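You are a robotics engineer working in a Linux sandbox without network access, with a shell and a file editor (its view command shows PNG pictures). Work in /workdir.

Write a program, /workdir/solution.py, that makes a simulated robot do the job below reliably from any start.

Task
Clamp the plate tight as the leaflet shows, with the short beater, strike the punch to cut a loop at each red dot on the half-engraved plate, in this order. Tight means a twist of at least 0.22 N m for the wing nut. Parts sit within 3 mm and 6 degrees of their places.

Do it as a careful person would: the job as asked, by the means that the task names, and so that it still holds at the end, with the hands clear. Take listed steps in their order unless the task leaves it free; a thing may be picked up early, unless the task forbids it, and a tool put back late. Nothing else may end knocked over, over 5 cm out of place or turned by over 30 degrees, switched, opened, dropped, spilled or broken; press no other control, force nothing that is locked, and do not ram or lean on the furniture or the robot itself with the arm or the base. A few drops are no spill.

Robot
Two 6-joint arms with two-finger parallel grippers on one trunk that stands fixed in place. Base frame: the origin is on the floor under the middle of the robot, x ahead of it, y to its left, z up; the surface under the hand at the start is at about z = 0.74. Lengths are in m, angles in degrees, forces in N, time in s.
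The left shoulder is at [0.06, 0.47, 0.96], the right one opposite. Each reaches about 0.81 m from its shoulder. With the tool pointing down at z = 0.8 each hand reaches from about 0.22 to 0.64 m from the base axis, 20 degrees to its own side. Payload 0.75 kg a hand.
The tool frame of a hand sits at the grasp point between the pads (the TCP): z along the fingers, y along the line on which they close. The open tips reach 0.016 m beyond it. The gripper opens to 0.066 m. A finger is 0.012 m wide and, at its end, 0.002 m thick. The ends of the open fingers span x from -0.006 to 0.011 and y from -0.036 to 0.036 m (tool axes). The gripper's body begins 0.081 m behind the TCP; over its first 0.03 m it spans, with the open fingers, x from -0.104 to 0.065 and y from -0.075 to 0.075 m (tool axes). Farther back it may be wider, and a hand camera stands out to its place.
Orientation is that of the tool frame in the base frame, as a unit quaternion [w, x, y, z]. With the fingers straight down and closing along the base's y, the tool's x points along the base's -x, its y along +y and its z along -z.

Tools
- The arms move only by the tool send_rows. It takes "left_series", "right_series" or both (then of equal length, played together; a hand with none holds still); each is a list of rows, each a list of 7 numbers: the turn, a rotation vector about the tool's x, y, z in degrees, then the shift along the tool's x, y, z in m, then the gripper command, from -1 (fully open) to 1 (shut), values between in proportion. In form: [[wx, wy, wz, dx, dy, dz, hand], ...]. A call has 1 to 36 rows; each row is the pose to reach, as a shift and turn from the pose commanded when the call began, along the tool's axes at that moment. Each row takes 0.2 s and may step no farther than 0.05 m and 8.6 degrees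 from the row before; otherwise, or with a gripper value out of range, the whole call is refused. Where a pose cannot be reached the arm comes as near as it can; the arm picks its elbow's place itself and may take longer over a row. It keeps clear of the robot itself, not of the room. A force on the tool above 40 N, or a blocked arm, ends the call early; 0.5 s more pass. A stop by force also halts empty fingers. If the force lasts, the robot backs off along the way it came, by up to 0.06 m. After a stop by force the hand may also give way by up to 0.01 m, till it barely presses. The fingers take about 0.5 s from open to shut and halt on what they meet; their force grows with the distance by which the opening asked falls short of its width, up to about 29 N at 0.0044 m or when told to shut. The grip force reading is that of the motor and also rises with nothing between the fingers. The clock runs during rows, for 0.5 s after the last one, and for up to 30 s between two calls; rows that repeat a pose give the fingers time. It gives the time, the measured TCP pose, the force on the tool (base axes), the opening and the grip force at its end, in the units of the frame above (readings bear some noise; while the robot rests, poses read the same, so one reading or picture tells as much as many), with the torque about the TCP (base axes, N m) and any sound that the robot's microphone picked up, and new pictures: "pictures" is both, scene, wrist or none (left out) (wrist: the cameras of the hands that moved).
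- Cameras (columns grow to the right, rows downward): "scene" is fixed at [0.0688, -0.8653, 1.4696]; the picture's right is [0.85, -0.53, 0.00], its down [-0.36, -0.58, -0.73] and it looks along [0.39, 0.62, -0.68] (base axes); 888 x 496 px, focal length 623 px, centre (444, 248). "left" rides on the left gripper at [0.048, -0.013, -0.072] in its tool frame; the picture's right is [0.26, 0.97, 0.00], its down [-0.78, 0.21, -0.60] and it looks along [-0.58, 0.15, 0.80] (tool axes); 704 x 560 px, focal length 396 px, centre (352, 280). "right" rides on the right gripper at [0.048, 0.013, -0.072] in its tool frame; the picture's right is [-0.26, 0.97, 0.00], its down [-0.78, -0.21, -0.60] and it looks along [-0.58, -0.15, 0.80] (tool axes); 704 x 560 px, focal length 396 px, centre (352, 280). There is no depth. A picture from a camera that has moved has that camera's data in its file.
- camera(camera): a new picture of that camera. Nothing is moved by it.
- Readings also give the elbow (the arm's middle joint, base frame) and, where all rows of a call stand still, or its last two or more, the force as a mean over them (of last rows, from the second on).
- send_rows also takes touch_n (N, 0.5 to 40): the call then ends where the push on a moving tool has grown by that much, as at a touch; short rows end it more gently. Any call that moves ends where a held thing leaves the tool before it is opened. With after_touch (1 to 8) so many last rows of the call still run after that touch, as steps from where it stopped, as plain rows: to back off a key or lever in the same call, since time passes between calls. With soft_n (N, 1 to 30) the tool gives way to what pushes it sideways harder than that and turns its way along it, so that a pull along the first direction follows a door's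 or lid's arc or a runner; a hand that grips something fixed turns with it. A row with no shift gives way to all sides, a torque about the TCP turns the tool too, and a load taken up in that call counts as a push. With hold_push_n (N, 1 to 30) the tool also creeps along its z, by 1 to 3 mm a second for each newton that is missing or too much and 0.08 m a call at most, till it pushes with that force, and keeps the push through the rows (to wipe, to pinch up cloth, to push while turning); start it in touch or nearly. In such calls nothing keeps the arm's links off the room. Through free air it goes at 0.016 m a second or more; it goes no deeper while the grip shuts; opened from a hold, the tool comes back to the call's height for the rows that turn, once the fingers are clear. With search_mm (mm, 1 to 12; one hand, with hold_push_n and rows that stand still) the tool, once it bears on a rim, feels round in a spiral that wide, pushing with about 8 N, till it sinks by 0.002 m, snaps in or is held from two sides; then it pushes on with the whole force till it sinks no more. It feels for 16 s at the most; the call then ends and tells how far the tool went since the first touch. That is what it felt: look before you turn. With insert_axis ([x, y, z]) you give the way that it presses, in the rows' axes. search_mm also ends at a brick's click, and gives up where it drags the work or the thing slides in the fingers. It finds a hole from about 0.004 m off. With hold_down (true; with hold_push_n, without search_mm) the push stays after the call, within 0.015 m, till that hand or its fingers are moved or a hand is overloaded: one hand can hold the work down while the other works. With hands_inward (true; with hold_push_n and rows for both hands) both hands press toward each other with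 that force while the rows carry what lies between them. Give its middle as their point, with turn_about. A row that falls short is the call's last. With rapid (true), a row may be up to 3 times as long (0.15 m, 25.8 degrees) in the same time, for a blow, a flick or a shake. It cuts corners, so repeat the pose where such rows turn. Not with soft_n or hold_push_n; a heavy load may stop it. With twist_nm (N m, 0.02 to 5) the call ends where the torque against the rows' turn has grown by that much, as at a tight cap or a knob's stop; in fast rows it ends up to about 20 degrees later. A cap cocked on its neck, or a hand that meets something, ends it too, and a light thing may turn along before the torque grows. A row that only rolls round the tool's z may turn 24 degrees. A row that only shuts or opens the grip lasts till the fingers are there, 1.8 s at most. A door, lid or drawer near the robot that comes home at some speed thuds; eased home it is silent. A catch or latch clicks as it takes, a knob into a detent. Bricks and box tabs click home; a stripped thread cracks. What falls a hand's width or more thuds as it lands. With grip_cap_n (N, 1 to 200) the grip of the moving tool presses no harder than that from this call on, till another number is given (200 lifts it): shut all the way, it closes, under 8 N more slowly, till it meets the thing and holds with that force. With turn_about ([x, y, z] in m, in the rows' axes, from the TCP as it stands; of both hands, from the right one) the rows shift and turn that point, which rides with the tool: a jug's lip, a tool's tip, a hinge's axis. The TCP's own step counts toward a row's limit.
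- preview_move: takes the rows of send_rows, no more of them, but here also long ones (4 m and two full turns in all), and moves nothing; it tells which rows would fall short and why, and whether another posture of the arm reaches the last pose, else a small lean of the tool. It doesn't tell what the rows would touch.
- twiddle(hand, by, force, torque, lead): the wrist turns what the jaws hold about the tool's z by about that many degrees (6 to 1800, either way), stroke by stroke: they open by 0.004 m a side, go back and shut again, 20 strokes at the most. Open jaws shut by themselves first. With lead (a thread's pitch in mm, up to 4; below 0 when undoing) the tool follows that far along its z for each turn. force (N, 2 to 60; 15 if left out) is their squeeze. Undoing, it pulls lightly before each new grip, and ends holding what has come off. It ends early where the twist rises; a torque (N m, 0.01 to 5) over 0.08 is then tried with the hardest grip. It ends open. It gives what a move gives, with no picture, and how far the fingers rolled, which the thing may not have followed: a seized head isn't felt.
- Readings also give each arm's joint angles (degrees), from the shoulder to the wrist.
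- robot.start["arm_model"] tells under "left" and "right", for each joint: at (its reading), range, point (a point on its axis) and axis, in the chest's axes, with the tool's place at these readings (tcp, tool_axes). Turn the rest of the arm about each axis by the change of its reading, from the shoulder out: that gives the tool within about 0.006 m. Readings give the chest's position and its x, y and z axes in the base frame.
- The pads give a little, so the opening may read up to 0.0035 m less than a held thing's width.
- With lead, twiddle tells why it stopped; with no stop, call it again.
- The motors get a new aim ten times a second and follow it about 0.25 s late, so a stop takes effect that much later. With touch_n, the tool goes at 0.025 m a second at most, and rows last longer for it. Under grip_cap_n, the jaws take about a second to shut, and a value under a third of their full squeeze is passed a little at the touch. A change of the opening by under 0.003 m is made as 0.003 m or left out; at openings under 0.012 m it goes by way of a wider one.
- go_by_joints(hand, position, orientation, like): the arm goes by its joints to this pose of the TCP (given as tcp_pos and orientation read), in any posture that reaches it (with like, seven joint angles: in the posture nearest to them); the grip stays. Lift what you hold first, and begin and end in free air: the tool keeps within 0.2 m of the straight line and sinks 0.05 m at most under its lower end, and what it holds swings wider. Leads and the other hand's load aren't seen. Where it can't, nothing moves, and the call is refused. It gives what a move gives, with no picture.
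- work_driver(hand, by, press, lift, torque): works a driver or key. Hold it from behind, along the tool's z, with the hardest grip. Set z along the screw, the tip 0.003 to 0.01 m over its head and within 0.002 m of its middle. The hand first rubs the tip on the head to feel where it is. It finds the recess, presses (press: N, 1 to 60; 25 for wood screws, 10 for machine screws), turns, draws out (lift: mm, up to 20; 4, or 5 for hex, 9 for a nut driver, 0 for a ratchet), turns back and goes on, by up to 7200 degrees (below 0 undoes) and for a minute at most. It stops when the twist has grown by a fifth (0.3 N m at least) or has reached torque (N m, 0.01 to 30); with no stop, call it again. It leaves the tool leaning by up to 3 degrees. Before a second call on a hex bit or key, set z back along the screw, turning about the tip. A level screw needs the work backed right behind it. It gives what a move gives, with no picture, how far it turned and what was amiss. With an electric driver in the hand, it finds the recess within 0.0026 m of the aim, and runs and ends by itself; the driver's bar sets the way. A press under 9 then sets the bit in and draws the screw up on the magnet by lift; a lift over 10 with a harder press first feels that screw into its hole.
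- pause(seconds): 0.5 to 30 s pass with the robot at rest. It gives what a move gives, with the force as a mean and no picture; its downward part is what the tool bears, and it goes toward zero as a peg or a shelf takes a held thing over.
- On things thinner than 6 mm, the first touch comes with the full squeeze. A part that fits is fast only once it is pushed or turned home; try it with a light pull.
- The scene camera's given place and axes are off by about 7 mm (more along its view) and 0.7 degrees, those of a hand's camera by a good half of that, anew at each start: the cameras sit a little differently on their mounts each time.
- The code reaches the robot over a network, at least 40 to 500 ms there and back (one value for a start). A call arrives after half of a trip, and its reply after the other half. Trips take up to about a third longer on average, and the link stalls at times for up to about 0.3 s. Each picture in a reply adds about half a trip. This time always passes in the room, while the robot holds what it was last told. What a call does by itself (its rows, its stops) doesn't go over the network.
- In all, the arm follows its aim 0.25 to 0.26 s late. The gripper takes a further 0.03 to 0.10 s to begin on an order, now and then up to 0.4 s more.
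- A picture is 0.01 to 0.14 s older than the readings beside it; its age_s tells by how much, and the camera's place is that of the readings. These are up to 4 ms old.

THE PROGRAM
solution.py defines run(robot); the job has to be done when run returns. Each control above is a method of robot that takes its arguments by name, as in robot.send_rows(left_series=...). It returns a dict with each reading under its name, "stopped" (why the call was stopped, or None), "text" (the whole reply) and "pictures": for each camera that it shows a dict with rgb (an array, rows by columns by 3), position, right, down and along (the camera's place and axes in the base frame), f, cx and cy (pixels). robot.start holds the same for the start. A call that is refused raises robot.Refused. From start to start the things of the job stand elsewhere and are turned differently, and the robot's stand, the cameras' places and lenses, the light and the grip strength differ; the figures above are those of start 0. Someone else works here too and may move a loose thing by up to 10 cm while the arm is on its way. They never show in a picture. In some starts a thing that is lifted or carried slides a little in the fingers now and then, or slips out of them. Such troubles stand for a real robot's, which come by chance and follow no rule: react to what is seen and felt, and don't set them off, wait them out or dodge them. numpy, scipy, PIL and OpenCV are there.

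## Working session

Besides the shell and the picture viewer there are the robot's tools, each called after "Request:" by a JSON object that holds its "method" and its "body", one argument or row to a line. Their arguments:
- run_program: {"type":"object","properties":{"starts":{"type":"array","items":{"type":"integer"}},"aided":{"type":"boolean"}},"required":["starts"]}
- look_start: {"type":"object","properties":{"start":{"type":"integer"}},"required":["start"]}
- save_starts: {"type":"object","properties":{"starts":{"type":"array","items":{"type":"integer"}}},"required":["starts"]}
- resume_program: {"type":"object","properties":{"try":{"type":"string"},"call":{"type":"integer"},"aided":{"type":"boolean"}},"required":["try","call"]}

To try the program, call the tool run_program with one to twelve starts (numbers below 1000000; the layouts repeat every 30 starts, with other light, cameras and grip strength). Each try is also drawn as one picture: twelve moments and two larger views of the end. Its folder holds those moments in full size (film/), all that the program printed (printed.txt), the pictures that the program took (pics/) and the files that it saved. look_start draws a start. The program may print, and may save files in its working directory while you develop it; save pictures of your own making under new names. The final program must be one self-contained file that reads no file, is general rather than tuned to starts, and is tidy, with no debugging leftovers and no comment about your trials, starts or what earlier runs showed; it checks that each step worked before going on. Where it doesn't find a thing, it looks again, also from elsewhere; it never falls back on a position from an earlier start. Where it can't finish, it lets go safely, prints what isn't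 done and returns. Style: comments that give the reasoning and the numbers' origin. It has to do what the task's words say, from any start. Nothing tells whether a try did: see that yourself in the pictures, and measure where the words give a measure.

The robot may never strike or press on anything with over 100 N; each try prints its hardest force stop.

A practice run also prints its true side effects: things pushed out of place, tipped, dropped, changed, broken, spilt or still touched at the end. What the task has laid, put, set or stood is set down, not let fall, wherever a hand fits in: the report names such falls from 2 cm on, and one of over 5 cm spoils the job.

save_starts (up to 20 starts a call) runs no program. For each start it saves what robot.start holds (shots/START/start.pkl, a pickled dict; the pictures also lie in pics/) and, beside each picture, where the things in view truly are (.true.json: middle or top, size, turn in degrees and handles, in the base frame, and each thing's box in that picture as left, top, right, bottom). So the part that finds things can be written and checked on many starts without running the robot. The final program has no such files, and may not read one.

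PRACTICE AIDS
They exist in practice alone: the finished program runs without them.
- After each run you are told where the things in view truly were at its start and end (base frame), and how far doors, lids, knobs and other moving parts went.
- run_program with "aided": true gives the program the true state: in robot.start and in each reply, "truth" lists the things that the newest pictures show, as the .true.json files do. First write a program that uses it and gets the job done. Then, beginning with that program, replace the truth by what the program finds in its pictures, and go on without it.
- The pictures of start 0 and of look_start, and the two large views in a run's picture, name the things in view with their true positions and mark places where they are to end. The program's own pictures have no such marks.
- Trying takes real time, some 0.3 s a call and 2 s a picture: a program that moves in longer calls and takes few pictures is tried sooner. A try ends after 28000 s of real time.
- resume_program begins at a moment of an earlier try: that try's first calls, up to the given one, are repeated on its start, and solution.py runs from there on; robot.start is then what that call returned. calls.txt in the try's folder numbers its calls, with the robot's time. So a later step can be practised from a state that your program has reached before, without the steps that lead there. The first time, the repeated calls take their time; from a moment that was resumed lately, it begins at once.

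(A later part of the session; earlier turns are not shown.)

```bash
cd /workdir; wc -l src/*; cat build.sh; cat log.sh
```

```text
   199 src/10_kin.py
   189 src/20_shapes.py
   222 src/30_vision.py
   204 src/40_arm.py
   120 src/50_calib.py
   197 src/55_search.py
   240 src/60_plan.py
    48 src/65_places.py
   197 src/70_shop.py
   243 src/75_handle.py
   110 src/78_build.py
   150 src/80_screw.py
   309 src/85_strike.py
    40 src/90_run.py
     5 src/dev_a.py
     5 src/dev_b.py
    19 src/dev_c.py
    24 src/dev_close.py
    16 src/dev_d.py
    25 src/dev_e.py
    13 src/dev_f.py
    20 src/dev_g.py
    17 src/dev_h.py
    15 src/dev_r.py
    33 src/dev_survey.py
   107 src/dev_util.py
  2767 total
#!/bin/bash
# build.sh [dev files...]
cd /workdir; cat src/[0-9]*.py > solution.py
if [ $# -gt 0 ]; then cat src/dev_util.py >> solution.py; for f in "$@"; do cat src/dev_$f.py >> solution.py; done; fi
cat src/[0-9]*.py src/dev_util.py > tmp/sol.py
python3 -m py_compile solution.py && echo built $(wc -l < solution.py)
#!/bin/bash
# log.sh RUN [START] : condensed log
d=$(ls -d /workdir/runs/${1}_start${2:-*} | tail -1); cat $d/log.txt | sed 's/np.float64//g; s/  */ /g; s/\[ /[/g' | cut -c1-${W:-160}
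```

```bash
cd /workdir; cat src/10_kin.py src/20_shapes.py
```

```text
import contextlib
import copy
import itertools
from types import SimpleNamespace

import cv2
import numpy as np
from scipy.optimize import least_squares
from scipy.spatial import ConvexHull
from scipy.spatial.transform import Rotation

MM = 0.001
EX, EY, EZ = np.eye(3)
TABLE = 0.74                                   # height of the table top, from the task


class Failed(Exception):
    """A step did not work out; the message says which."""


class Stopped(Failed):
    """The robot ended a move early."""


class Lost(Failed):
    """A thing is not where it was thought to be, on the table or in the hand."""


class Moved(Lost):
    """A thing was gone when the hand came for it."""

    def __init__(self, thing):
        super().__init__(f"the {thing.name} is not where it was")
        self.thing = thing


def note(*words):
    print(*words, flush=True)


# ----------------------------------------------------------------------------------------------
# Poses (4 x 4 matrices, angles in degrees; everything also works on stacks of them)
# ----------------------------------------------------------------------------------------------

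def unit(v):
    return v / (np.linalg.norm(v, axis=-1, keepdims=True) + 1e-12)


def turn(axis, degrees):
    """Pose that turns about the x, y or z axis (0, 1, 2)."""
    a = np.radians(degrees)
    T = np.zeros(np.shape(a) + (4, 4))
    i, j = (axis + 1) % 3, (axis + 2) % 3
    T[..., axis, axis] = T[..., 3, 3] = 1
    T[..., i, i] = T[..., j, j] = np.cos(a)
    T[..., j, i] = np.sin(a)
    T[..., i, j] = -np.sin(a)
    return T


def shift(x, y=None, z=None):
    """Pose that shifts by a vector, or by three numbers."""
    v = np.asarray(x, float) if y is None else np.stack(np.broadcast_arrays(x, y, z), -1)
    T = np.zeros(v.shape[:-1] + (4, 4)) + np.eye(4)
    T[..., :3, 3] = v
    return T


def twist(v):
    """Pose from a shift and a rotation vector in radians (six numbers)."""
    T = shift(v[:3])
    T[:3, :3] = Rotation.from_rotvec(v[3:]).as_matrix()
    return T


def untwist(T):
    return np.concatenate([pos(T), Rotation.from_matrix(T[..., :3, :3]).as_rotvec()], -1)


def inv(T):
    return np.linalg.inv(T)


def pos(T):
    return T[..., :3, 3]


def apply(T, points):
    return points @ np.swapaxes(T[..., :3, :3], -1, -2) + T[..., None, :3, 3]


def angle_between(a, b):
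    return np.degrees(np.arccos(np.clip((unit(a) * unit(b)).sum(-1), -1, 1)))


def heading(v):
    return np.degrees(np.arctan2(v[..., 1], v[..., 0]))


def wrap(degrees, period=360):
    return (degrees + period / 2) % period - period / 2


def about(point, T):
    """The motion T, carried out about a point instead of the origin."""
    return shift(point) @ T @ shift(-np.asarray(point))


def pointing(yaw, pitch=0.0):
    """Tool axes with the fingers down and closing across `yaw`, then tipped forward by `pitch`."""
    return turn(2, yaw) @ turn(1, 180 - np.asarray(pitch, float))


# ----------------------------------------------------------------------------------------------
# Arm kinematics. Lengths and joint ranges are those of robot.start["arm_model"]; the left arm's
# joints 1, 4 and 6 count the other way round.
# ----------------------------------------------------------------------------------------------

SIDES = ("left", "right")
SHOULDER = {"left": np.array([0.06, 0.47, 0.96]), "right": np.array([0.06, -0.47, 0.96])}
JOINT_SIGN = {"left": np.array([-1, 1, 1, -1, 1, -1.0]), "right": np.ones(6)}
UPPER_ARM, FOREARM, HAND = np.array([0.05955, 0, 0.3]), 0.3, 0.2
# Ranges with room for offsets and friction. The elbow stays bent by 9 degrees and the wrist by
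# 14, since rows are poses and a straight elbow or wrist leaves the joints undetermined.
Q_LOW = np.array([-100, -60, 20, -165, 14, -168.0])
Q_HIGH = np.array([100, 69, 165, 165, 121, 168.0])


def links(side, q):
    """Frames after each of the six joints; the last one is the tool's."""
    waist = shift(SHOULDER[side]) @ turn(2, q[..., 0])
    upper = waist @ turn(1, q[..., 1])
    fore = upper @ shift(UPPER_ARM) @ turn(1, q[..., 2])
    rolled = fore @ shift(FOREARM * EZ) @ turn(2, q[..., 3])
    wrist = rolled @ turn(1, q[..., 4])
    return waist, upper, fore, rolled, wrist, wrist @ shift(HAND * EZ) @ turn(2, q[..., 5])


def fk(side, q):
    return links(side, q)[-1]


def ik(side, T):
    """Joint angles for tool poses, elbow up. Where the arm is too short it is stretched out straight."""
    w = pos(T) - HAND * T[..., :3, 2] - SHOULDER[side]
    upper, crook = np.linalg.norm(UPPER_ARM), np.arctan2(UPPER_ARM[0], UPPER_ARM[2])
    c = ((w ** 2).sum(-1) - upper ** 2 - FOREARM ** 2) / (2 * upper * FOREARM)
    bend = np.arccos(np.clip(c, -1, 1))
    lean = (np.arctan2(np.hypot(w[..., 0], w[..., 1]), w[..., 2])
            - np.arctan2(FOREARM * np.sin(bend), upper + FOREARM * np.cos(bend)))
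    q1, q2, q3 = heading(w), np.degrees(lean - crook), np.degrees(bend + crook)
    M = turn(1, -q2 - q3) @ turn(2, -q1) @ T
    q5 = np.degrees(np.arccos(np.clip(M[..., 2, 2], -1, 1)))
    q6 = np.degrees(np.arctan2(M[..., 2, 1], -M[..., 2, 0]))
    return np.stack([q1, q2, q3, heading(M[..., :3, 2]), q5, q6], -1)


def joint_room(q):
    """Degrees left to the nearest end of a joint's range; below zero if out of reach."""
    return np.minimum(q - Q_LOW, Q_HIGH - q).min(-1)


def posture(side, T, near, point=np.zeros(3), keep=()):
    """Joint angles for a tool pose. At the end of the reach, or with some joints kept as in `near`,
    the hand tips a little instead, so that `point` (tool frame) still gets to its place."""
    q = ik(side, T)
    if joint_room(q) >= 0 and not keep:
        return q
    if keep or abs(q - near).max() < 45:
        q = np.array(near)
    free = np.setdiff1d(range(6), keep)

    def misses(x):
        q[free] = x
        F = fk(side, q)
        return np.r_[pos((F - T) @ shift(point)) / (0.1 * MM), np.degrees(untwist(F @ inv(T))[3:])]

    low, high = Q_LOW[free], Q_HIGH[free]
    q[free] = least_squares(misses, np.clip(q[free], low + 1e-3, high - 1e-3), bounds=(low, high), max_nfev=40).x
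    return q


def jacobian(side, q):
    """Shift (m) and turn (rad) of the tool, in base axes, for one degree of each joint."""
    frames = links(side, q)
    axes = np.array([T[:3, k] for T, k in zip(frames, (2, 1, 1, 2, 1, 2))])
    arms = pos(frames[-1]) - np.array([pos(T) for T in frames])
    return np.radians(np.c_[np.cross(axes, arms), axes].T)


def gravity_torque(side, q, load):
    """N m on each joint from the links (about 0.8, 0.7 and 0.9 kg) and a load at the TCP."""
    frames = links(side, q)
    s, e, w, t = (pos(frames[k]) for k in (1, 2, 3, 5))
    masses = [(0.8, s + 0.7 * (e - s), 1), (0.73, e + 0.55 * (w - e), 2),
              (0.9, w + 0.4 * (t - w), 5), (load, t, 5)]
    return np.array([sum(np.cross(c - pos(T), -9.81 * m * EZ) @ T[:3, k]
                         for m, c, last in masses if j <= last)
                     for j, (T, k) in enumerate(zip(frames, (2, 1, 1, 2, 1, 2)))])


# ----------------------------------------------------------------------------------------------
# Shapes. Each thing is a few convex solids; they give its outline in a picture, what it hides
# and what a hand must keep clear of. Sizes are in mm, measured with the hand cameras.
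# ----------------------------------------------------------------------------------------------

class Solid:
    def __init__(self, corners, contrast=None):
        """`contrast`: how it differs from its surroundings in (lightness, redness, yellowness)."""
        hull = ConvexHull(np.asarray(corners, float) * MM)
        self.corners = hull.points[np.sort(hull.vertices)]
        self.planes = hull.equations[np.unique(hull.equations.round(5), axis=0, return_index=True)[1]]
        self.contrast = contrast

    def depth(self, points):
        """Distance outside the solid (too small near its edges, which is the safe side)."""
        return (points @ self.planes[:, :3].T + self.planes[:, 3]).max(-1)

    def roof(self, T, x, y):
        """Height of the solid's top over these places when it stands at T; zero beside it."""
        n = self.planes[:, :3] @ T[:3, :3].T
        n[abs(n[:, 2]) < 1e-6, 2] = 1e-6
        z = (n @ pos(T) - self.planes[:, 3] - x[..., None] * n[:, 0] - y[..., None] * n[:, 1]) / n[:, 2]
        top = z[..., n[:, 2] > 0].min(-1)
        return np.where(top >= z[..., n[:, 2] < 0].max(-1), top, 0)

    def hides(self, eye, points, margin):
        """Whether the solid, grown by a margin, lies between the eye and each point."""
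        start = self.planes[:, :3] @ eye + self.planes[:, 3] - margin
        slope = (points - eye) @ self.planes[:, :3].T
        t = -start / np.where(abs(slope) < 1e-9, 1e-9, slope)
        enters = np.where(slope < -1e-9, t, 0).max(1)
        leaves = np.where(slope >= -1e-9, t, 1).min(1)
        return enters < np.minimum(leaves, 1)


def circle(radius, z, at=(0, 0), n=48):
    a = np.arange(n) * 2 * np.pi / n
    return np.c_[at[0] + radius * np.cos(a), at[1] + radius * np.sin(a), np.full(n, z)]


def lathe(profile, at=(0, 0), n=48):
    """Corners of a round solid from (radius, height) pairs."""
    return np.concatenate([circle(r, z, at, n) for r, z in profile])


def box(x, y, z):
    return np.array([(a, b, c) for a in x for b in y for c in z], float)


class Rim:
    """A circular edge that is not on the outline: round a hole, or where two faces meet.

    `half` says where it shows, on the side "near" to the eye, "far" from it or "all" round;
    `facing` is the way (up 1, down -1) from which it can be seen at all.
    """

    def __init__(self, radius, z, half, contrast=None, at=(0, 0), facing=1):
        self.radius, self.half, self.contrast, self.facing = radius * MM, half, contrast, facing
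        self.centre = np.array([at[0], at[1], z]) * MM


class Shape:
    def __init__(self, solids, rims=(), outlined=None, hollow=None, blur=1.2):
        """`outlined`: the solids whose outline is looked for; `hollow`: radius and floor of a hole;
        `blur`: pixels by which an edge may lie off the outline."""
        self.solids, self.rims, self.hollow, self.blur = list(solids), list(rims), hollow, blur
        self.outlined = self.solids if outlined is None else list(outlined)
        self.corners = np.concatenate([s.corners for s in self.solids])
        self.middle = (self.corners.min(0) + self.corners.max(0)) / 2
        self.radius = np.linalg.norm(self.corners - self.middle, axis=1).max()

    def plain(self, blur):
        """The shape for views in which its colour is lost in shade or glare: any edge will do."""
        return Shape([Solid(solid.corners / MM) for solid in self.solids], blur=blur)


def cover(solid, step):
    """Points on a solid's surface, about `step` apart, its corners among them."""
    found = []
    for a, b, c in solid.corners[ConvexHull(solid.corners).simplices]:
        n = int(max(np.linalg.norm([a - b, b - c, c - a], axis=1)) / step * 1.5) + 1
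        u, v = np.nonzero(np.add.outer(np.arange(n + 1), np.arange(n + 1)) <= n)
        found.append(a + np.outer(u / n, b - a) + np.outer(v / n, c - a))
    found = np.concatenate(found)
    return np.r_[solid.corners, found[np.unique(np.floor(found / step), axis=0, return_index=True)[1]]]


# Contrasts of the materials against the grey table and the brown block.
GOLD, BLUE, BROWN, PALE = (0.25, 0, 0.8), (0, -0.6, -0.6), (0, 1.5, 0), (1, 0, 0)
STEEL_ON_WOOD, TEAL = (0.15, -1.2, 0), (0, -1, 0)

# The block's frame is at the middle of its top, with x towards the stud farthest from the robot.
BLOCK_HEIGHT, BLOCK_RADIUS = 30, 151.4
STUD_CIRCLE, STUD_HEIGHT, SOCKET_CIRCLE, SOCKET_HEIGHT, SCREW_CIRCLE = 108, 68.4, 135, 9.5, 125
STATIONS = (0, 120, -120)


def polar(radius, degrees):
    return radius * np.array([np.cos(np.radians(degrees)), np.sin(np.radians(degrees))])


def block_shape(stud_contrast):
    slab = Solid(lathe([(BLOCK_RADIUS, -BLOCK_HEIGHT), (BLOCK_RADIUS, -1)], n=72))
    seen = [Solid(lathe([(53.4, 0), (53.4, 4.7)], n=72), PALE)]
    dark = tuple(-np.array(PALE))
    rims = [Rim(BLOCK_RADIUS, -1, "far", BROWN), Rim(25.5, 5.3, "near", dark), Rim(25.5, 0, "far", dark)]
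    for a in STATIONS:
        seen.append(Solid(lathe([(12.6, 0), (12.6, SOCKET_HEIGHT)], polar(SOCKET_CIRCLE, a)), (0.4, 0, 0.6)))
        seen.append(Solid(lathe([(3.85, 0), (3.85, STUD_HEIGHT - 1), (2.9, STUD_HEIGHT)],
                                polar(STUD_CIRCLE, a), 24), stud_contrast))
        rims.append(Rim(5.5, 0.5, "all", (0.5, -1, 0), polar(SCREW_CIRCLE, a + 60)))
    return Shape([slab] + seen, rims, outlined=seen)


BLOCK = block_shape(STEEL_ON_WOOD)
BLOCK_CLOSE = block_shape(None)                 # seen from low down, a stud has anything behind it


def turned_shape(radius, height, chamfer):
    """A steel cylinder. Its colour is the table's, but the top's chamfer always shows."""
    profile = [(radius - chamfer, 0), (radius, chamfer), (radius, height - chamfer), (radius - chamfer, height)]
    return Shape([Solid(lathe(profile))],
                 [Rim(radius, height - chamfer, "near", PALE), Rim(radius, chamfer, "near", PALE, facing=-1)],
                 blur=1.9)


def beater_section(x, half_width, height, radius, inset=0):
    """Corners of a cut across the beater: a box with round edges."""
    return np.concatenate([circle(radius - inset, x, (y, z), 12)[:, [2, 0, 1]]
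                           for y in (radius - half_width, half_width - radius) for z in (radius, height - radius)])


# Every part's frame is at the middle of its foot, with z up as it sits in the finished job.
ANVIL = turned_shape(25, 18, 1)
POST = turned_shape(9, 40, 1)
RING = Shape([Solid(lathe([(70.4, 0), (72, 1.6), (72, 16.4), (70.4, 18)], n=72), BROWN)],
             [Rim(54.5, 16.4, "near", (0, -1.5, 0)), Rim(54.5, 1.6, "far", (0, -1.5, 0))], hollow=(54.5, 0))
DOT_CIRCLE, DOT_ANGLES, PLATE_FLOOR = 52, (154, 180, 206), 9
DOTS = np.array([[*polar(DOT_CIRCLE, a), PLATE_FLOOR] for a in DOT_ANGLES]) * MM
PLATE = Shape([Solid(lathe([(74, 0), (80, 8), (85.5, 26), (84, 28)], n=72))],
              [Rim(85.1, 26.4, "all", (0.7, 0, 0.6)), Rim(82.6, 26.4, "all", (-0.7, 0, -0.3))]
              + [Rim(3, PLATE_FLOOR, "all", (0, 1, -0.5), polar(DOT_CIRCLE, a)) for a in DOT_ANGLES],
              outlined=[], hollow=(77, PLATE_FLOOR))
STRAP = Shape([Solid(box((-34, 34), (-9, 9), (0, 12)), BLUE)],
              [Rim(4.5, 12, "all", (-1, 0, 0)), Rim(4.5, 0, "all", (-1, 0, 0), facing=-1)])
WING = ((6.8, 2.5), (16.2, 6.4), (20.8, 14), (20.2, 21.7), (19.2, 24.2), (15.9, 25.5), (12, 24.6), (6.9, 11))
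NUT = Shape([Solid(lathe([(9.7, 0), (7.8, 10.8)], n=32), GOLD)]
            + [Solid([(s * x, y, z) for x, z in WING for y in (-2.3, 2.3)], GOLD) for s in (1, -1)])
BEATER = Shape([Solid(np.concatenate([beater_section(*s) for s in sections]), BROWN) for sections in (
    ((125, 27.3, 44.3, 10, 5.5), (123.3, 27.3, 44.3, 10, 1.7), (119, 27.3, 44.3, 10), (68, 26.5, 43.3, 10),
     (-64, 15.9, 31, 7.5)),
    ((-63, 15.9, 31, 7.5), (-122, 15.8, 28.5, 7.5), (-125, 15.8, 28.5, 7.5, 2)))], blur=2)
PUNCH = Shape([Solid(lathe([(1, 10), (3.7, 21), (4.7, 30), (5.45, 46), (6.7, 97)], n=24), TEAL),
               Solid(lathe([(6.7, 97), (8.1, 113), (8.2, 117), (6.2, 119.3), (3, 120)], n=24)),
               Solid(lathe([(0.3, 0), (1, 10)], n=24))], blur=1.6)
STAND = Shape([Solid(lathe([(30, 0), (32, 2), (32, 40), (30, 42)]), (0, 0.6, 0.8))])
PUNCH_IN_STAND = 6 * MM                         # the floor of the stand's hole
LEAFLET = Shape([Solid([(x, y, z) for y in (-210, 210) for x, z in ((0, 0), (0, 8), (110, 265), (193, 0))], PALE)])

# The hand in tool axes. A finger is a wedge that thickens from its tip; it is given for a shut
# hand and moves out by half the opening. The slim one is what the hand's own camera sees of it.
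TIP, PAD_X, MAX_OPENING = 16 * MM, 2.8 * MM, 0.066
FINGER = Solid(np.concatenate([box((2.8 - w, 2.8 + w), y, (z,)) for w, y, z in (
    (5, (0, 2), 16), (11, (0, 10), 0), (24, (3.5, 26), -30), (31, (5, 38), -46), (24, (7, 40), -66))]))
SLIM_FINGER = Solid(np.r_[box((-2.0, 7.7), (0, 2.1), (16,)), box((-28.5, 34.2), (7.0,), (-60,)),
                          box((-18, 23.6), (33.3,), (-60,))], (-1, 0, 0))
FINGER_EDGES = (((16.3, 18.9, -25), (7.9, 2.5, 15)), ((6.7, 0.07, 16), (-1, -0.05, 15.7)),
                ((-2.4, 0.05, 14.7), (-16.3, 3.8, -25)))
HAND_BODY = [Solid(box((-26, 22), (-88, 88), (-93, -64))),                        # rail
             Solid(np.r_[box((20, 66), (-25, 25), (-86, -72)), box((40, 62), (-22, 22), (-64,))]),  # camera
             Solid(np.r_[box((-126, -40), (-38, 38), (-130, -108)), box((-116, -96), (-38, 38), (-88,))]),
             Solid(box((-42, 32), (-36, 36), (-215, -92)))]                        # motor and wrist

# The robot's own deck and turrets (base frame), as near as it lets a hand come to them.
TRUNK = Shape([Solid(box((0, 175), (-700, 700), (700, 833)))]
              + [Solid(lathe([(112, 700), (112, 990)], at[:2] / MM, 24)) for at in SHOULDER.values()])


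def both_fingers(opening):
    return [flip @ shift(0, opening / 2, 0) for flip in (np.eye(4), np.diag([1, -1, 1, 1.0]))]


def arm_shapes(side, q, opening):
    """Forearm, hand and fingers as (shape, pose) pairs."""
    frames = links(side, q)
    return ([(Shape([Solid(lathe([(45, 0), (45, 330)], n=8))]), frames[2]), (Shape(HAND_BODY), frames[5])]
            + [(Shape([FINGER]), frames[5] @ T) for T in both_fingers(opening)])
```

```bash
cd /workdir; cat src/40_arm.py src/60_plan.py
```

```text
# ----------------------------------------------------------------------------------------------
# Moving an arm. Plans are in true joint angles; the motors read these less the calibrated
# offsets, and are commanded that much further as their friction will hold them back.
# ----------------------------------------------------------------------------------------------

def quaternion_pose(p, q):
    T = shift(p)
    T[:3, :3] = Rotation.from_quat([*q[1:], q[0]]).as_matrix()
    return T


class Arm:
    def __init__(self, robot, side):
        self.robot, self.side = robot, side
        self.offsets = np.zeros(6)
        self.hold, self.load = None, 0.0        # what is in the hand, and its mass in kg
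        self.grip = -1.0
        self.learned = np.zeros((2, 6))         # lag beyond the model, going up and going down
        self.read(robot.start)
        picture = robot.start["pictures"][side]
        camera = shift(picture["position"])
        axes = np.array([picture[k] for k in ("right", "down", "along")]).T
        camera[:3, :3] = Rotation.from_matrix(axes).as_matrix()
        self.nominal_mount = inv(self.reported) @ camera
        self.mount = self.nominal_mount.copy()
        self.rebase(self.reported, self.motors)

    def rebase(self, command, command_q):
        self.command, self.command_q = command, command_q.copy()
        self.aim = command_q + self.offsets     # the posture that the command is meant to give
        self.way = np.zeros(6)                  # the way each joint last went

    # -- readings --

    def read(self, reply):
        self.reply, s = reply, self.side
        self.reported = quaternion_pose(reply[s + "_tcp_pos"], reply[s + "_orientation"])
        self.opening, self.force = reply[s + "_gripper_width"], np.array(reply[s + "_ft_force"])
        self.twist = self.reported[:3, 2] @ reply[s + "_ft_torque"]     # N m about the fingers' axis
        # The angles are rounded to 0.1 degrees, which is 1 mm at the tool; the pose refines them.
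        q = np.delete(reply[s + "_joint angles"], 2) * JOINT_SIGN[s]
        T = fk(s, q)
        miss = np.r_[pos(self.reported) - pos(T), untwist(self.reported @ inv(T))[3:]]
        weight = 1 / np.array([1e-4] * 3 + [1e-3] * 3)
        J = jacobian(s, q) * weight[:, None]
        self.motors = q + np.linalg.solve(J.T @ J + np.eye(6) / 0.05 ** 2, J.T @ (miss * weight))

    @property
    def q(self):
        return self.motors + self.offsets

    @property
    def tool(self):
        return fk(self.side, self.q)

    def look(self):
        """A picture with the arm at rest."""
        self.view = View(self, self.send([self.command], pictures="wrist")["pictures"][self.side])
        return self.view

    # -- commands --

    def sync(self, q):
        """Goes to a posture by an absolute command; rows are relative, so this anchors them."""
        T = fk(self.side, q - self.offsets)
        x, y, z, w = Rotation.from_matrix(T[:3, :3]).as_quat().tolist()
        like = np.insert(q * JOINT_SIGN[self.side], 2, 0).tolist()
        self.read(self.robot.go_by_joints(hand=self.side, position=pos(T).tolist(),
                                          orientation=[w, x, y, z], like=like))
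        self.rebase(T, q - self.offsets)

    def send(self, poses, **options):
        """Commands these poses, one a row, in as many calls as it takes."""
        for first in range(0, len(poses), 36):
            batch = poses[first:first + 36]
            steps = untwist(inv(self.command) @ np.array(batch))
            rows = np.c_[np.degrees(steps[:, 3:]), steps[:, :3], np.full(len(batch), self.grip)]
            self.read(self.robot.send_rows(**{self.side + "_series": rows.tolist()}, **options))
            if self.reply["stopped"]:
                # After a stop the robot takes the measured pose as its command.
                self.rebase(self.reported, self.motors)
                trouble = Lost if "left the tool" in self.reply["stopped"] else Stopped
                raise trouble(self.reply["stopped"])
            self.command = batch[-1]
        return self.reply

    def lag(self, q, way):
        """Degrees by which each motor comes to rest off its command, going one way or the other.

        Measured in slow moves through free air; it grows with the torque that a joint bears.
        """
        g = gravity_torque(self.side, q, self.load)
        up = [-0.13, 0.085 * g[1] - 0.4, -0.15, 0.5 * g[3] - 0.15, 0.5 * g[4] - 0.1, -0.1]
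        down = [0.15, 0.24 * g[1] + 0.6, 0.15 * g[2], 0.5 * g[3] + 0.15, 0.5 * g[4] + 0.28, 0.1]
        return np.where(way > 0, up + self.learned[0], down + self.learned[1])

    def drive(self, q, path, speed, hold=1, **options):
        """Commands the way from posture q through others, at so many metres a row at the most."""
        command_q, way, poses = self.command_q, self.way, [self.command]
        for goal in path:
            change = goal - q
            moves = abs(change) > 0.03          # a third of an encoder step
            way = np.where(moves, np.sign(change), way)
            span = np.linalg.norm(pos(fk(self.side, q)) - pos(fk(self.side, goal)))
            rows = int(np.ceil(max(span / speed, abs(change).max() / speed / 400, 1)))
            for k in range(1, rows + 1):
                via = q + change * k / rows
                aim = np.where(moves, via - self.offsets - self.lag(via, way), command_q)
                # A row may step 0.05 m and 8.6 degrees, or 24 if it only rolls; a rapid one thrice that.
                span, most = untwist(inv(poses[-1]) @ fk(self.side, aim)), 8.2 if moves[:5].any() else 23
                share = max(np.linalg.norm(span[:3]) / 0.047, np.degrees(np.linalg.norm(span[3:])) / most)
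                n = int(share / (3 if options.get("rapid") else 1)) + 1
                poses += [fk(self.side, command_q + (aim - command_q) * i / n) for i in range(1, n + 1)]
                command_q = aim
            q = np.where(moves, goal, q)
        self.send(poses[1:] + poses[-1:] * hold, **options)
        self.command_q, self.way, self.aim = command_q, way, q

    def follow(self, path, speed=0.04, **options):
        """Moves through postures in free air."""
        leg = path[-1] - ([self.q] + list(path))[-2]
        self.drive(self.q, path, speed, **options)
        # Only slow last legs show the friction; fast ones overshoot.
        if speed <= 0.015:
            miss = np.clip(self.q - self.aim, -0.5, 0.5) * (abs(leg) > 0.4) * 0.35
            self.learned = np.clip(self.learned + [miss * (self.way > 0), miss * (self.way < 0)], -0.8, 0.8)

    def ease(self, path, speed=0.004, **options):
        """Slow moves in or near contact. They go on from the last aim and not from the readings,
        so the soft joints give way to what the hand meets."""
        self.drive(self.aim, path, speed, **options)

    def relax(self):
        """Takes the strain off whatever the hand touches: the joints are told to stay where they are."""
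        q = self.q
        self.command_q = self.motors - (self.lag(q, np.ones(6)) + self.lag(q, -np.ones(6))) / 2
        self.send([fk(self.side, self.command_q)])
        self.aim, self.way = q, np.zeros(6)

    def stir(self, radius):
        """Draws a small level circle with waist and wrist, while shoulder and elbow keep their push."""
        share = np.array([0.3, 0, 0, 1, 1, 0])
        steer = share[:, None] * np.linalg.pinv(jacobian(self.side, self.aim)[:2] * share)
        middle = self.aim
        self.ease([middle + steer @ polar(radius, a) for a in range(0, 361, 45)] + [middle], 0.01)

    def dipped(self, q, depth):
        """The posture in which the shoulder alone has taken the tool down by so much."""
        return q + np.array([0, depth / -jacobian(self.side, q)[2, 1], 0, 0, 0, 0])

    def descend(self, landing, beyond=0.0, speed=0.003):
        """Comes down to a posture by the shoulder, and is told to go `beyond` it. Small steps first
        take up the friction, which varies by several millimetres; the rest is then followed exactly."""
        start, drop = self.tool[2, 3], self.tool[2, 3] - fk(self.side, landing)[2, 3]
        self.drive(self.q, [self.dipped(self.q, 2.5 * MM)], speed)
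        for _ in range(6):
            if start - self.tool[2, 3] > MM:
                break
            self.ease([self.dipped(self.aim, 2.5 * MM)], speed)
        self.ease([self.dipped(self.aim, max(drop - start + self.tool[2, 3], 0) + beyond)], speed)

    def line_up(self, T, height, point=np.zeros(3), tolerance=0.6 * MM):
        """Gets ready to come down onto a pose by the shoulder alone; gives the posture down there.

        The shoulder moves smoothly, but the other joints stick and then jump by half a degree,
        some 2 mm at the tool. So they are set beforehand: the wrist is drawn back and brought up
        again till the shoulder's arc takes `point` (tool frame) through its place.
        """
        hover = self.dipped(posture(self.side, T, self.q, point), -height)
        change = np.where(abs(hover - self.q) > [0.3, 0.15, 0.7, 2, 2, 2], hover - self.q, 0)
        if change.any():
            self.follow([self.q + change], 0.01)
        for attempt in range(8):
            landing = posture(self.side, T, self.q, point, keep=(0, 2, 3, 4, 5))
            miss = np.linalg.norm(pos((fk(self.side, landing) - T) @ shift(point)))
            change = (posture(self.side, T, self.q, point, keep=(0, 2)) - self.q) * [0, 0, 0, 1, 1, 1]
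            if attempt == 7 or (miss < tolerance * (1 + attempt / 6) and abs(change).max() < 1):
                dbg("line_up", attempt, miss * 1e3)
                return landing
            moves = abs(change) > [1, 1, 1, 0.1, 0.1, 0.4]
            self.follow([self.q + (change - 1.1) * moves, self.q + change * moves], 0.008)

    def line(self, start, end, step=0.015, **how):
        """Postures along a straight line between two tool poses, without the first."""
        span = np.r_[pos(end) - pos(start), untwist(end @ inv(start))[3:]]
        n = int(max(np.linalg.norm(span[:3]) / step, np.degrees(np.linalg.norm(span[3:])) / 10)) + 1
        path = [self.q]
        for k in range(1, n + 1):
            path.append(posture(self.side, about(pos(start), twist(span * k / n)) @ start, path[-1], **how))
        return path[1:]

    def rise(self, height, speed=0.012):
        self.follow(self.line(self.tool, shift(height * EZ) @ self.tool, 0.01), speed)

    def open_to(self, opening):
        """Sets the fingers' opening for the moves that follow."""
        self.grip = float(np.clip(1 - 2 * opening / MAX_OPENING, -1, 1))

    def set_grip(self, opening, **options):
        """Opens or shuts the fingers with the arm at rest."""
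        self.open_to(opening)
        self.send([self.command] * 3, **options)


# ----------------------------------------------------------------------------------------------
# Planning. The far side of the block is at the very end of both arms' reach, so the way a part
# is taken decides whether it can be put there; where no grip suits both ends it is set down and
# taken anew.
# ----------------------------------------------------------------------------------------------

def disc(radius):
    return cv2.getStructuringElement(cv2.MORPH_ELLIPSE, (2 * radius + 1, 2 * radius + 1))


class Terrain:
    """The height of all that stands on the table, by the millimetre.

    What is above it can also be reached from straight above, so one test covers the way in too.
    """
    CORNER, SIZE = np.array([0.1, -0.85]), np.array([900, 1700])

    def __init__(self, things, aim=2):
        """`aim`: mm by which the hand may be off when it is lined up with care; else that is 7."""
        height = np.full(self.SIZE, TABLE, np.float32)
        for shape, T in [(TRUNK, np.eye(4))] + things:
            for solid in shape.solids:
                cells = (apply(T, solid.corners)[:, :2] - self.CORNER) / MM
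                low, high = (np.clip(c, 0, self.SIZE).astype(int) for c in (cells.min(0), cells.max(0) + 2))
                x, y = np.mgrid[low[0]:high[0], low[1]:high[1]] * MM + self.CORNER[:, None, None]
                top = solid.roof(T, x, y)
                if shape.hollow:
                    inside = np.hypot(x - T[0, 3], y - T[1, 3]) < shape.hollow[0] * MM
                    top[inside] = T[2, 3] + shape.hollow[1] * MM
                patch = height[low[0]:high[0], low[1]:high[1]]
                np.maximum(patch, top, out=patch)
        self.tight, self.wide = cv2.dilate(height, disc(aim)), cv2.dilate(height, disc(7))

    def gap(self, heights, T, points):
        """For each pose, how far the lowest of these points is above the ground under it."""
        gaps = []
        for first in range(0, len(T), 500):
            P = apply(T[first:first + 500].astype(np.float32), points.astype(np.float32))
            i, j = (np.clip((P[..., k] - self.CORNER[k]) / MM + 0.5, 0, self.SIZE[k] - 1).astype(int)
                    for k in (0, 1))
            gaps.append((P[..., 2] - heights[i, j]).min(-1))
        return np.concatenate(gaps) if gaps else np.zeros(0)


FINGER_SKIN = cover(FINGER, 5 * MM)
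BODY_SKIN = np.concatenate([cover(solid, 14 * MM) for solid in HAND_BODY])


def finger_points(*openings):
    return np.concatenate([apply(T, FINGER_SKIN) for opening in openings for T in both_fingers(opening)])


def pose_costs(side, T, terrain, openings, lift=0.04):
    """How awkward each tool pose is: about 0 with room all round, infinite if it cannot be had."""
    flat = T.reshape(-1, 4, 4)
    costs = np.full(len(flat), np.inf)
    # At full stretch a degree of shoulder or elbow is worth under a millimetre, which `posture` makes up for.
    spare = np.array([0, -1.3, 4, 0, 0, 0])
    room = joint_room(ik(side, flat) + spare)
    k = np.flatnonzero(room > 1.5)
    room = np.minimum(room[k], joint_room(ik(side, shift(lift * EZ) @ flat[k]) + spare) + 1)
    k, room = k[room > 1.5], room[room > 1.5]
    fingers = finger_points(*openings)
    corners = np.concatenate([solid.corners for solid in HAND_BODY])
    for heights, points, least in ((terrain.tight, corners, 2), (terrain.tight, fingers, 0.4),
                                   (terrain.wide, BODY_SKIN, 2)):
        gap = terrain.gap(heights, flat[k], points)
        k, room, gap = (a[gap > least * MM] for a in (k, room, gap))
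    costs[k] = (2 * np.exp(-room / 7) + np.exp(-gap / (6 * MM))
                + 0.8 * (terrain.gap(terrain.wide, flat[k], fingers) < 0))
    return costs.reshape(T.shape[:-2])


def pinch(point, yaw, pitch, depth):
    """Tool pose that has `point` (mm) between the pads, `depth` mm beyond the TCP."""
    return shift(np.array(point) * MM) @ pointing(yaw, pitch) @ shift(-PAD_X, 0, -depth * MM)


def settling(shape, lean=0, rest=np.eye(4)):
    """A part that is put down leaning about x rocks on its lowest edge into a rest: both poses."""
    put, settled = resting(shape, turn(0, lean) @ rest), resting(shape, rest)
    edge = shape.corners[apply(put, shape.corners)[:, 2] < 0.1 * MM].mean(0)
    return put, shift(apply(put - settled, edge[None])[0] * [1, 1, 0]) @ settled


class Kind:
    """How a sort of part is handled.

    `grips`: (tool pose in the part's frame, cost); `width`: what the fingers span in them;
    `alike`: turns that leave it looking the same; `rests`: the ways to put it on the table;
    `play`: mm and degrees by which it may sit off the grip, along and about the tool's axes.
    """

    def __init__(self, name, shape, mass, width, grips, alike, rests=None, play=((3, 1, 3), (2, 6, 2))):
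        self.name, self.shape, self.mass, self.width = name, shape, mass, width * MM
        self.grips, self.grip_costs = (np.array(column) for column in zip(*grips))
        self.alike, self.rests = np.reshape(alike, (-1, 4, 4)), rests or [settling(shape)]
        self.play, self.held_shape = play, shape
        self.wide = min(self.width + 14 * MM, MAX_OPENING)      # opening on the way to it
        self.loose = self.width + 5 * MM                        # opening that lets it go
        self.exact = True

    def rough(self, pose):
        """Grips for a part that no hand can take squarely: the open fingers straddle it askew,
        and turn it as they shut. That is good enough to bring it nearer."""
        foot = shift(*apply(pose, self.shape.middle[None])[0, :2], apply(pose, self.shape.corners)[:, 2].min())
        lying = inv(foot) @ pose
        closing = (lying @ self.alike[:, None] @ self.grips[::3])[..., :3, 1].reshape(-1, 3)
        grips = []
        for yaw in range(0, 360, 6):
            askew = np.degrees(np.arccos(min(abs(closing[:, :2] @ polar(1, yaw + 90)).max(), 1)))
            grips += [(inv(lying) @ pinch((*polar(along, yaw), z), yaw, p, 15),
                       steep(p) + (askew / 45) ** 2 + (along / 12) ** 2 + (z - 5) / 3)
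                      for p in PITCHES[4:] for along in (0, -5, -10) for z in (5, 6.5)]
        rough = Kind(self.name, self.shape, self.mass, 8, grips, np.eye(4), [(lying, lying)])
        rough.wide, rough.loose, rough.exact = MAX_OPENING, MAX_OPENING, False
        return rough


ROUND = turn(2, np.arange(0, 360, 7.5))
HALF_TURN = turn(2, [0, 180])
PITCHES = (-40, -30, -20, -10, 0, 10, 20, 30, 38, 44, 48, 52, 56, 60)


def steep(pitch):
    """A steep hand is the stiffest. Tipped backward, its camera looks straight down and misses the foot."""
    return (pitch / 55) ** 2 + max(-pitch, 0) / 25


KINDS = {kind.name: kind for kind in (
    Kind("anvil", ANVIL, 0.28, 50, [(pinch((0, 0, z), 0, p, 10), steep(p) + (z - 13) / 4)
                                    for p in PITCHES for z in (13, 14.5, 16)], ROUND),
    Kind("ring", RING, 0.1, 17.5, [(pinch((0, 63.2, 12.5), yaw, p, 11), 3 * steep(p))
                                   for p in PITCHES[1:8] for yaw in (0, 180)], ROUND),
    Kind("plate", PLATE, 0.35, 4, [(turn(2, a) @ shift(0, 82 * MM, 20 * MM) @ turn(0, -lean) @ pinch((0, 0, 0), yaw, p, 8),
                                    3 * steep(p) + abs(lean - 12) / 15)
                                   for a in range(0, 360, 6) for p in (-20, 0, 20) for yaw in (0, 180)
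                                   for lean in (4, 12)], np.eye(4),
         play=((0.7, 0.7, 0.05), (0.1, 0.1, 1))),   # only a short arc of its rim is seen in the hand
    Kind("post", POST, 0.08, 18, [(pinch((0, 0, z), 0, p, d), steep(p) + (z - 27) / 20 + (d - 6) / 12)
                                  for p in PITCHES for z, d in ((27, 6), (33, 9), (36, 12))], ROUND),
    Kind("strap", STRAP, 0.05, 18, [(pinch((x, 0, z), 0, p, 11), steep(p) + (x / 25) ** 2 + (z - 7) / 5)
                                    for p in PITCHES for x in (-26, -18, -9, 0, 9, 18) for z in (7, 8.5)], HALF_TURN),
    Kind("nut", NUT, 0.03, 41, [(pinch((0, 0, 18), 90, p, d), (d - 7) / 8)
                                for p in range(-115, 116, 5) for d in (7, 13, 15)], HALF_TURN,
         [settling(NUT, a) for a in (0, 20, -20, 28, -28)] + 2 * [settling(NUT, 0, turn(0, 110))]),
)}


class Station:
    """A place where a part is taken or put: for each arm and grip, the best way to hold it there."""

    def __init__(self, kind, poses, terrain, openings, slack=None):
        """`poses`: the part's poses that will do; `slack`: what each costs beyond the rest."""
        self.poses = (np.reshape(poses, (-1, 1, 4, 4)) @ kind.alike).reshape(-1, 4, 4)
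        tools = self.poses[None] @ kind.grips[:, None]
        costs = np.array([pose_costs(side, tools, terrain, openings) for side in SIDES])
        costs += 0.5 * (angle_between(tools[..., :3, 2], -EZ) / 55) ** 2
        if slack is not None:
            costs += np.repeat(slack, len(kind.alike))
        self.choice, self.costs = costs.argmin(-1), costs.min(-1)
        self.least = (self.costs + kind.grip_costs).min()
        self.settle = None                      # on the table: how the part moves once it is let go


class Move:
    """One arm takes a part at one pose and puts it at another, in one grip."""

    def __init__(self, kind, first, second):
        costs = first.costs + second.costs + kind.grip_costs
        best = np.unravel_index(np.argmin(costs), costs.shape)
        self.cost, self.side, self.grip = costs[best], SIDES[best[0]], kind.grips[best[1]]
        self.start, self.end = first.poses[first.choice[best]], second.poses[second.choice[best]]
        self.kind, self.settle = kind, second.settle


def parking_stations(kind, terrain, block, rng):
    """Random free patches of the table, each as a place to put a part and a place to take it from."""
    room = int(kind.shape.radius / MM) + 16     # a finger still fits beside its neighbours
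    patch = disc(room) > 0
    for _ in range(20000):
        spot = rng.uniform((worktop(block)[0, 0] + room * MM, -0.48), (0.6, 0.45))
        if rng.random() < 0.4:
            spot[1] = rng.normal(0, 0.12)       # both arms reach the middle
        i, j = ((spot - terrain.CORNER) / MM).astype(int)
        heights = terrain.tight[i - room:i + room + 1, j - room:j + room + 1]
        if heights.shape == patch.shape and heights[patch].max() < TABLE + MM:
            site = shift(*spot, TABLE) @ turn(2, rng.uniform(0, 360))
            put, settled = site @ np.array(kind.rests[rng.integers(len(kind.rests))])
            station = Station(kind, put, terrain, (kind.width, kind.loose))
            station.settle, station.settled = settled @ inv(put), settled
            if np.isfinite(station.least):
                yield station


REGRASP = 2.5                                   # cost of setting a part down on the way


def plan_move(kind, start, goal, terrain, block, rng):
    """The first move of the cheapest chain that brings a part from one station to another."""
    best = Move(kind, start, goal)
    cost, stops = best.cost, []
    for put in parking_stations(kind, terrain, block, rng):
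        if cost < start.least + goal.least + REGRASP + 0.03 * len(stops) or len(stops) >= 250:
            break
        put.again = Station(kind, put.settled, terrain, (kind.width, kind.wide))
        put.reach, put.rest = Move(kind, start, put), Move(kind, put.again, goal).cost + REGRASP
        chains = [(put, put.rest)]
        for other in stops:
            chains += [(a, (a.again.costs + b.costs + kind.grip_costs).min() + REGRASP + b.rest)
                       for a, b in ((put, other), (other, put))]
        for first, rest in chains:
            if first.reach.cost + rest < cost:
                best, cost = first.reach, first.reach.cost + rest
        stops.append(put)
    best.total, best.searched = cost, len(stops)
    return best if np.isfinite(cost) else None


def plan_fetch(kind, pose, terrain, with_part, block, rng):
    """A move in a rough grip that brings a part to a patch where the right or left hand has it easy."""
    kind = kind.rough(pose)
    start = Station(kind, pose, with_part, (kind.wide,))
    if not np.isfinite(start.least):
        return None
    # Only the best few grips are tried at the patches.
    keep = np.argsort((start.costs + kind.grip_costs).min(0))[:12]
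    kind.grips, kind.grip_costs = kind.grips[keep], kind.grip_costs[keep]
    start = Station(kind, pose, with_part, (kind.wide,))
    moves = []
    for put in itertools.islice(parking_stations(kind, terrain, block, rng), 80):
        move = Move(kind, start, put)
        reach = np.linalg.norm((pos(move.end) - SHOULDER[move.side])[:2])
        move.cost += (3 * np.linalg.norm(pos(move.end) - pos(pose)) + 20 * max(reach - 0.5, 0)
                      + abs(heading((move.end @ inv(pose))[:3, 0])) / 200)
        moves.append(move)
    best = min(moves, key=lambda move: move.cost, default=None)
    return best if best and np.isfinite(best.cost) else None
```

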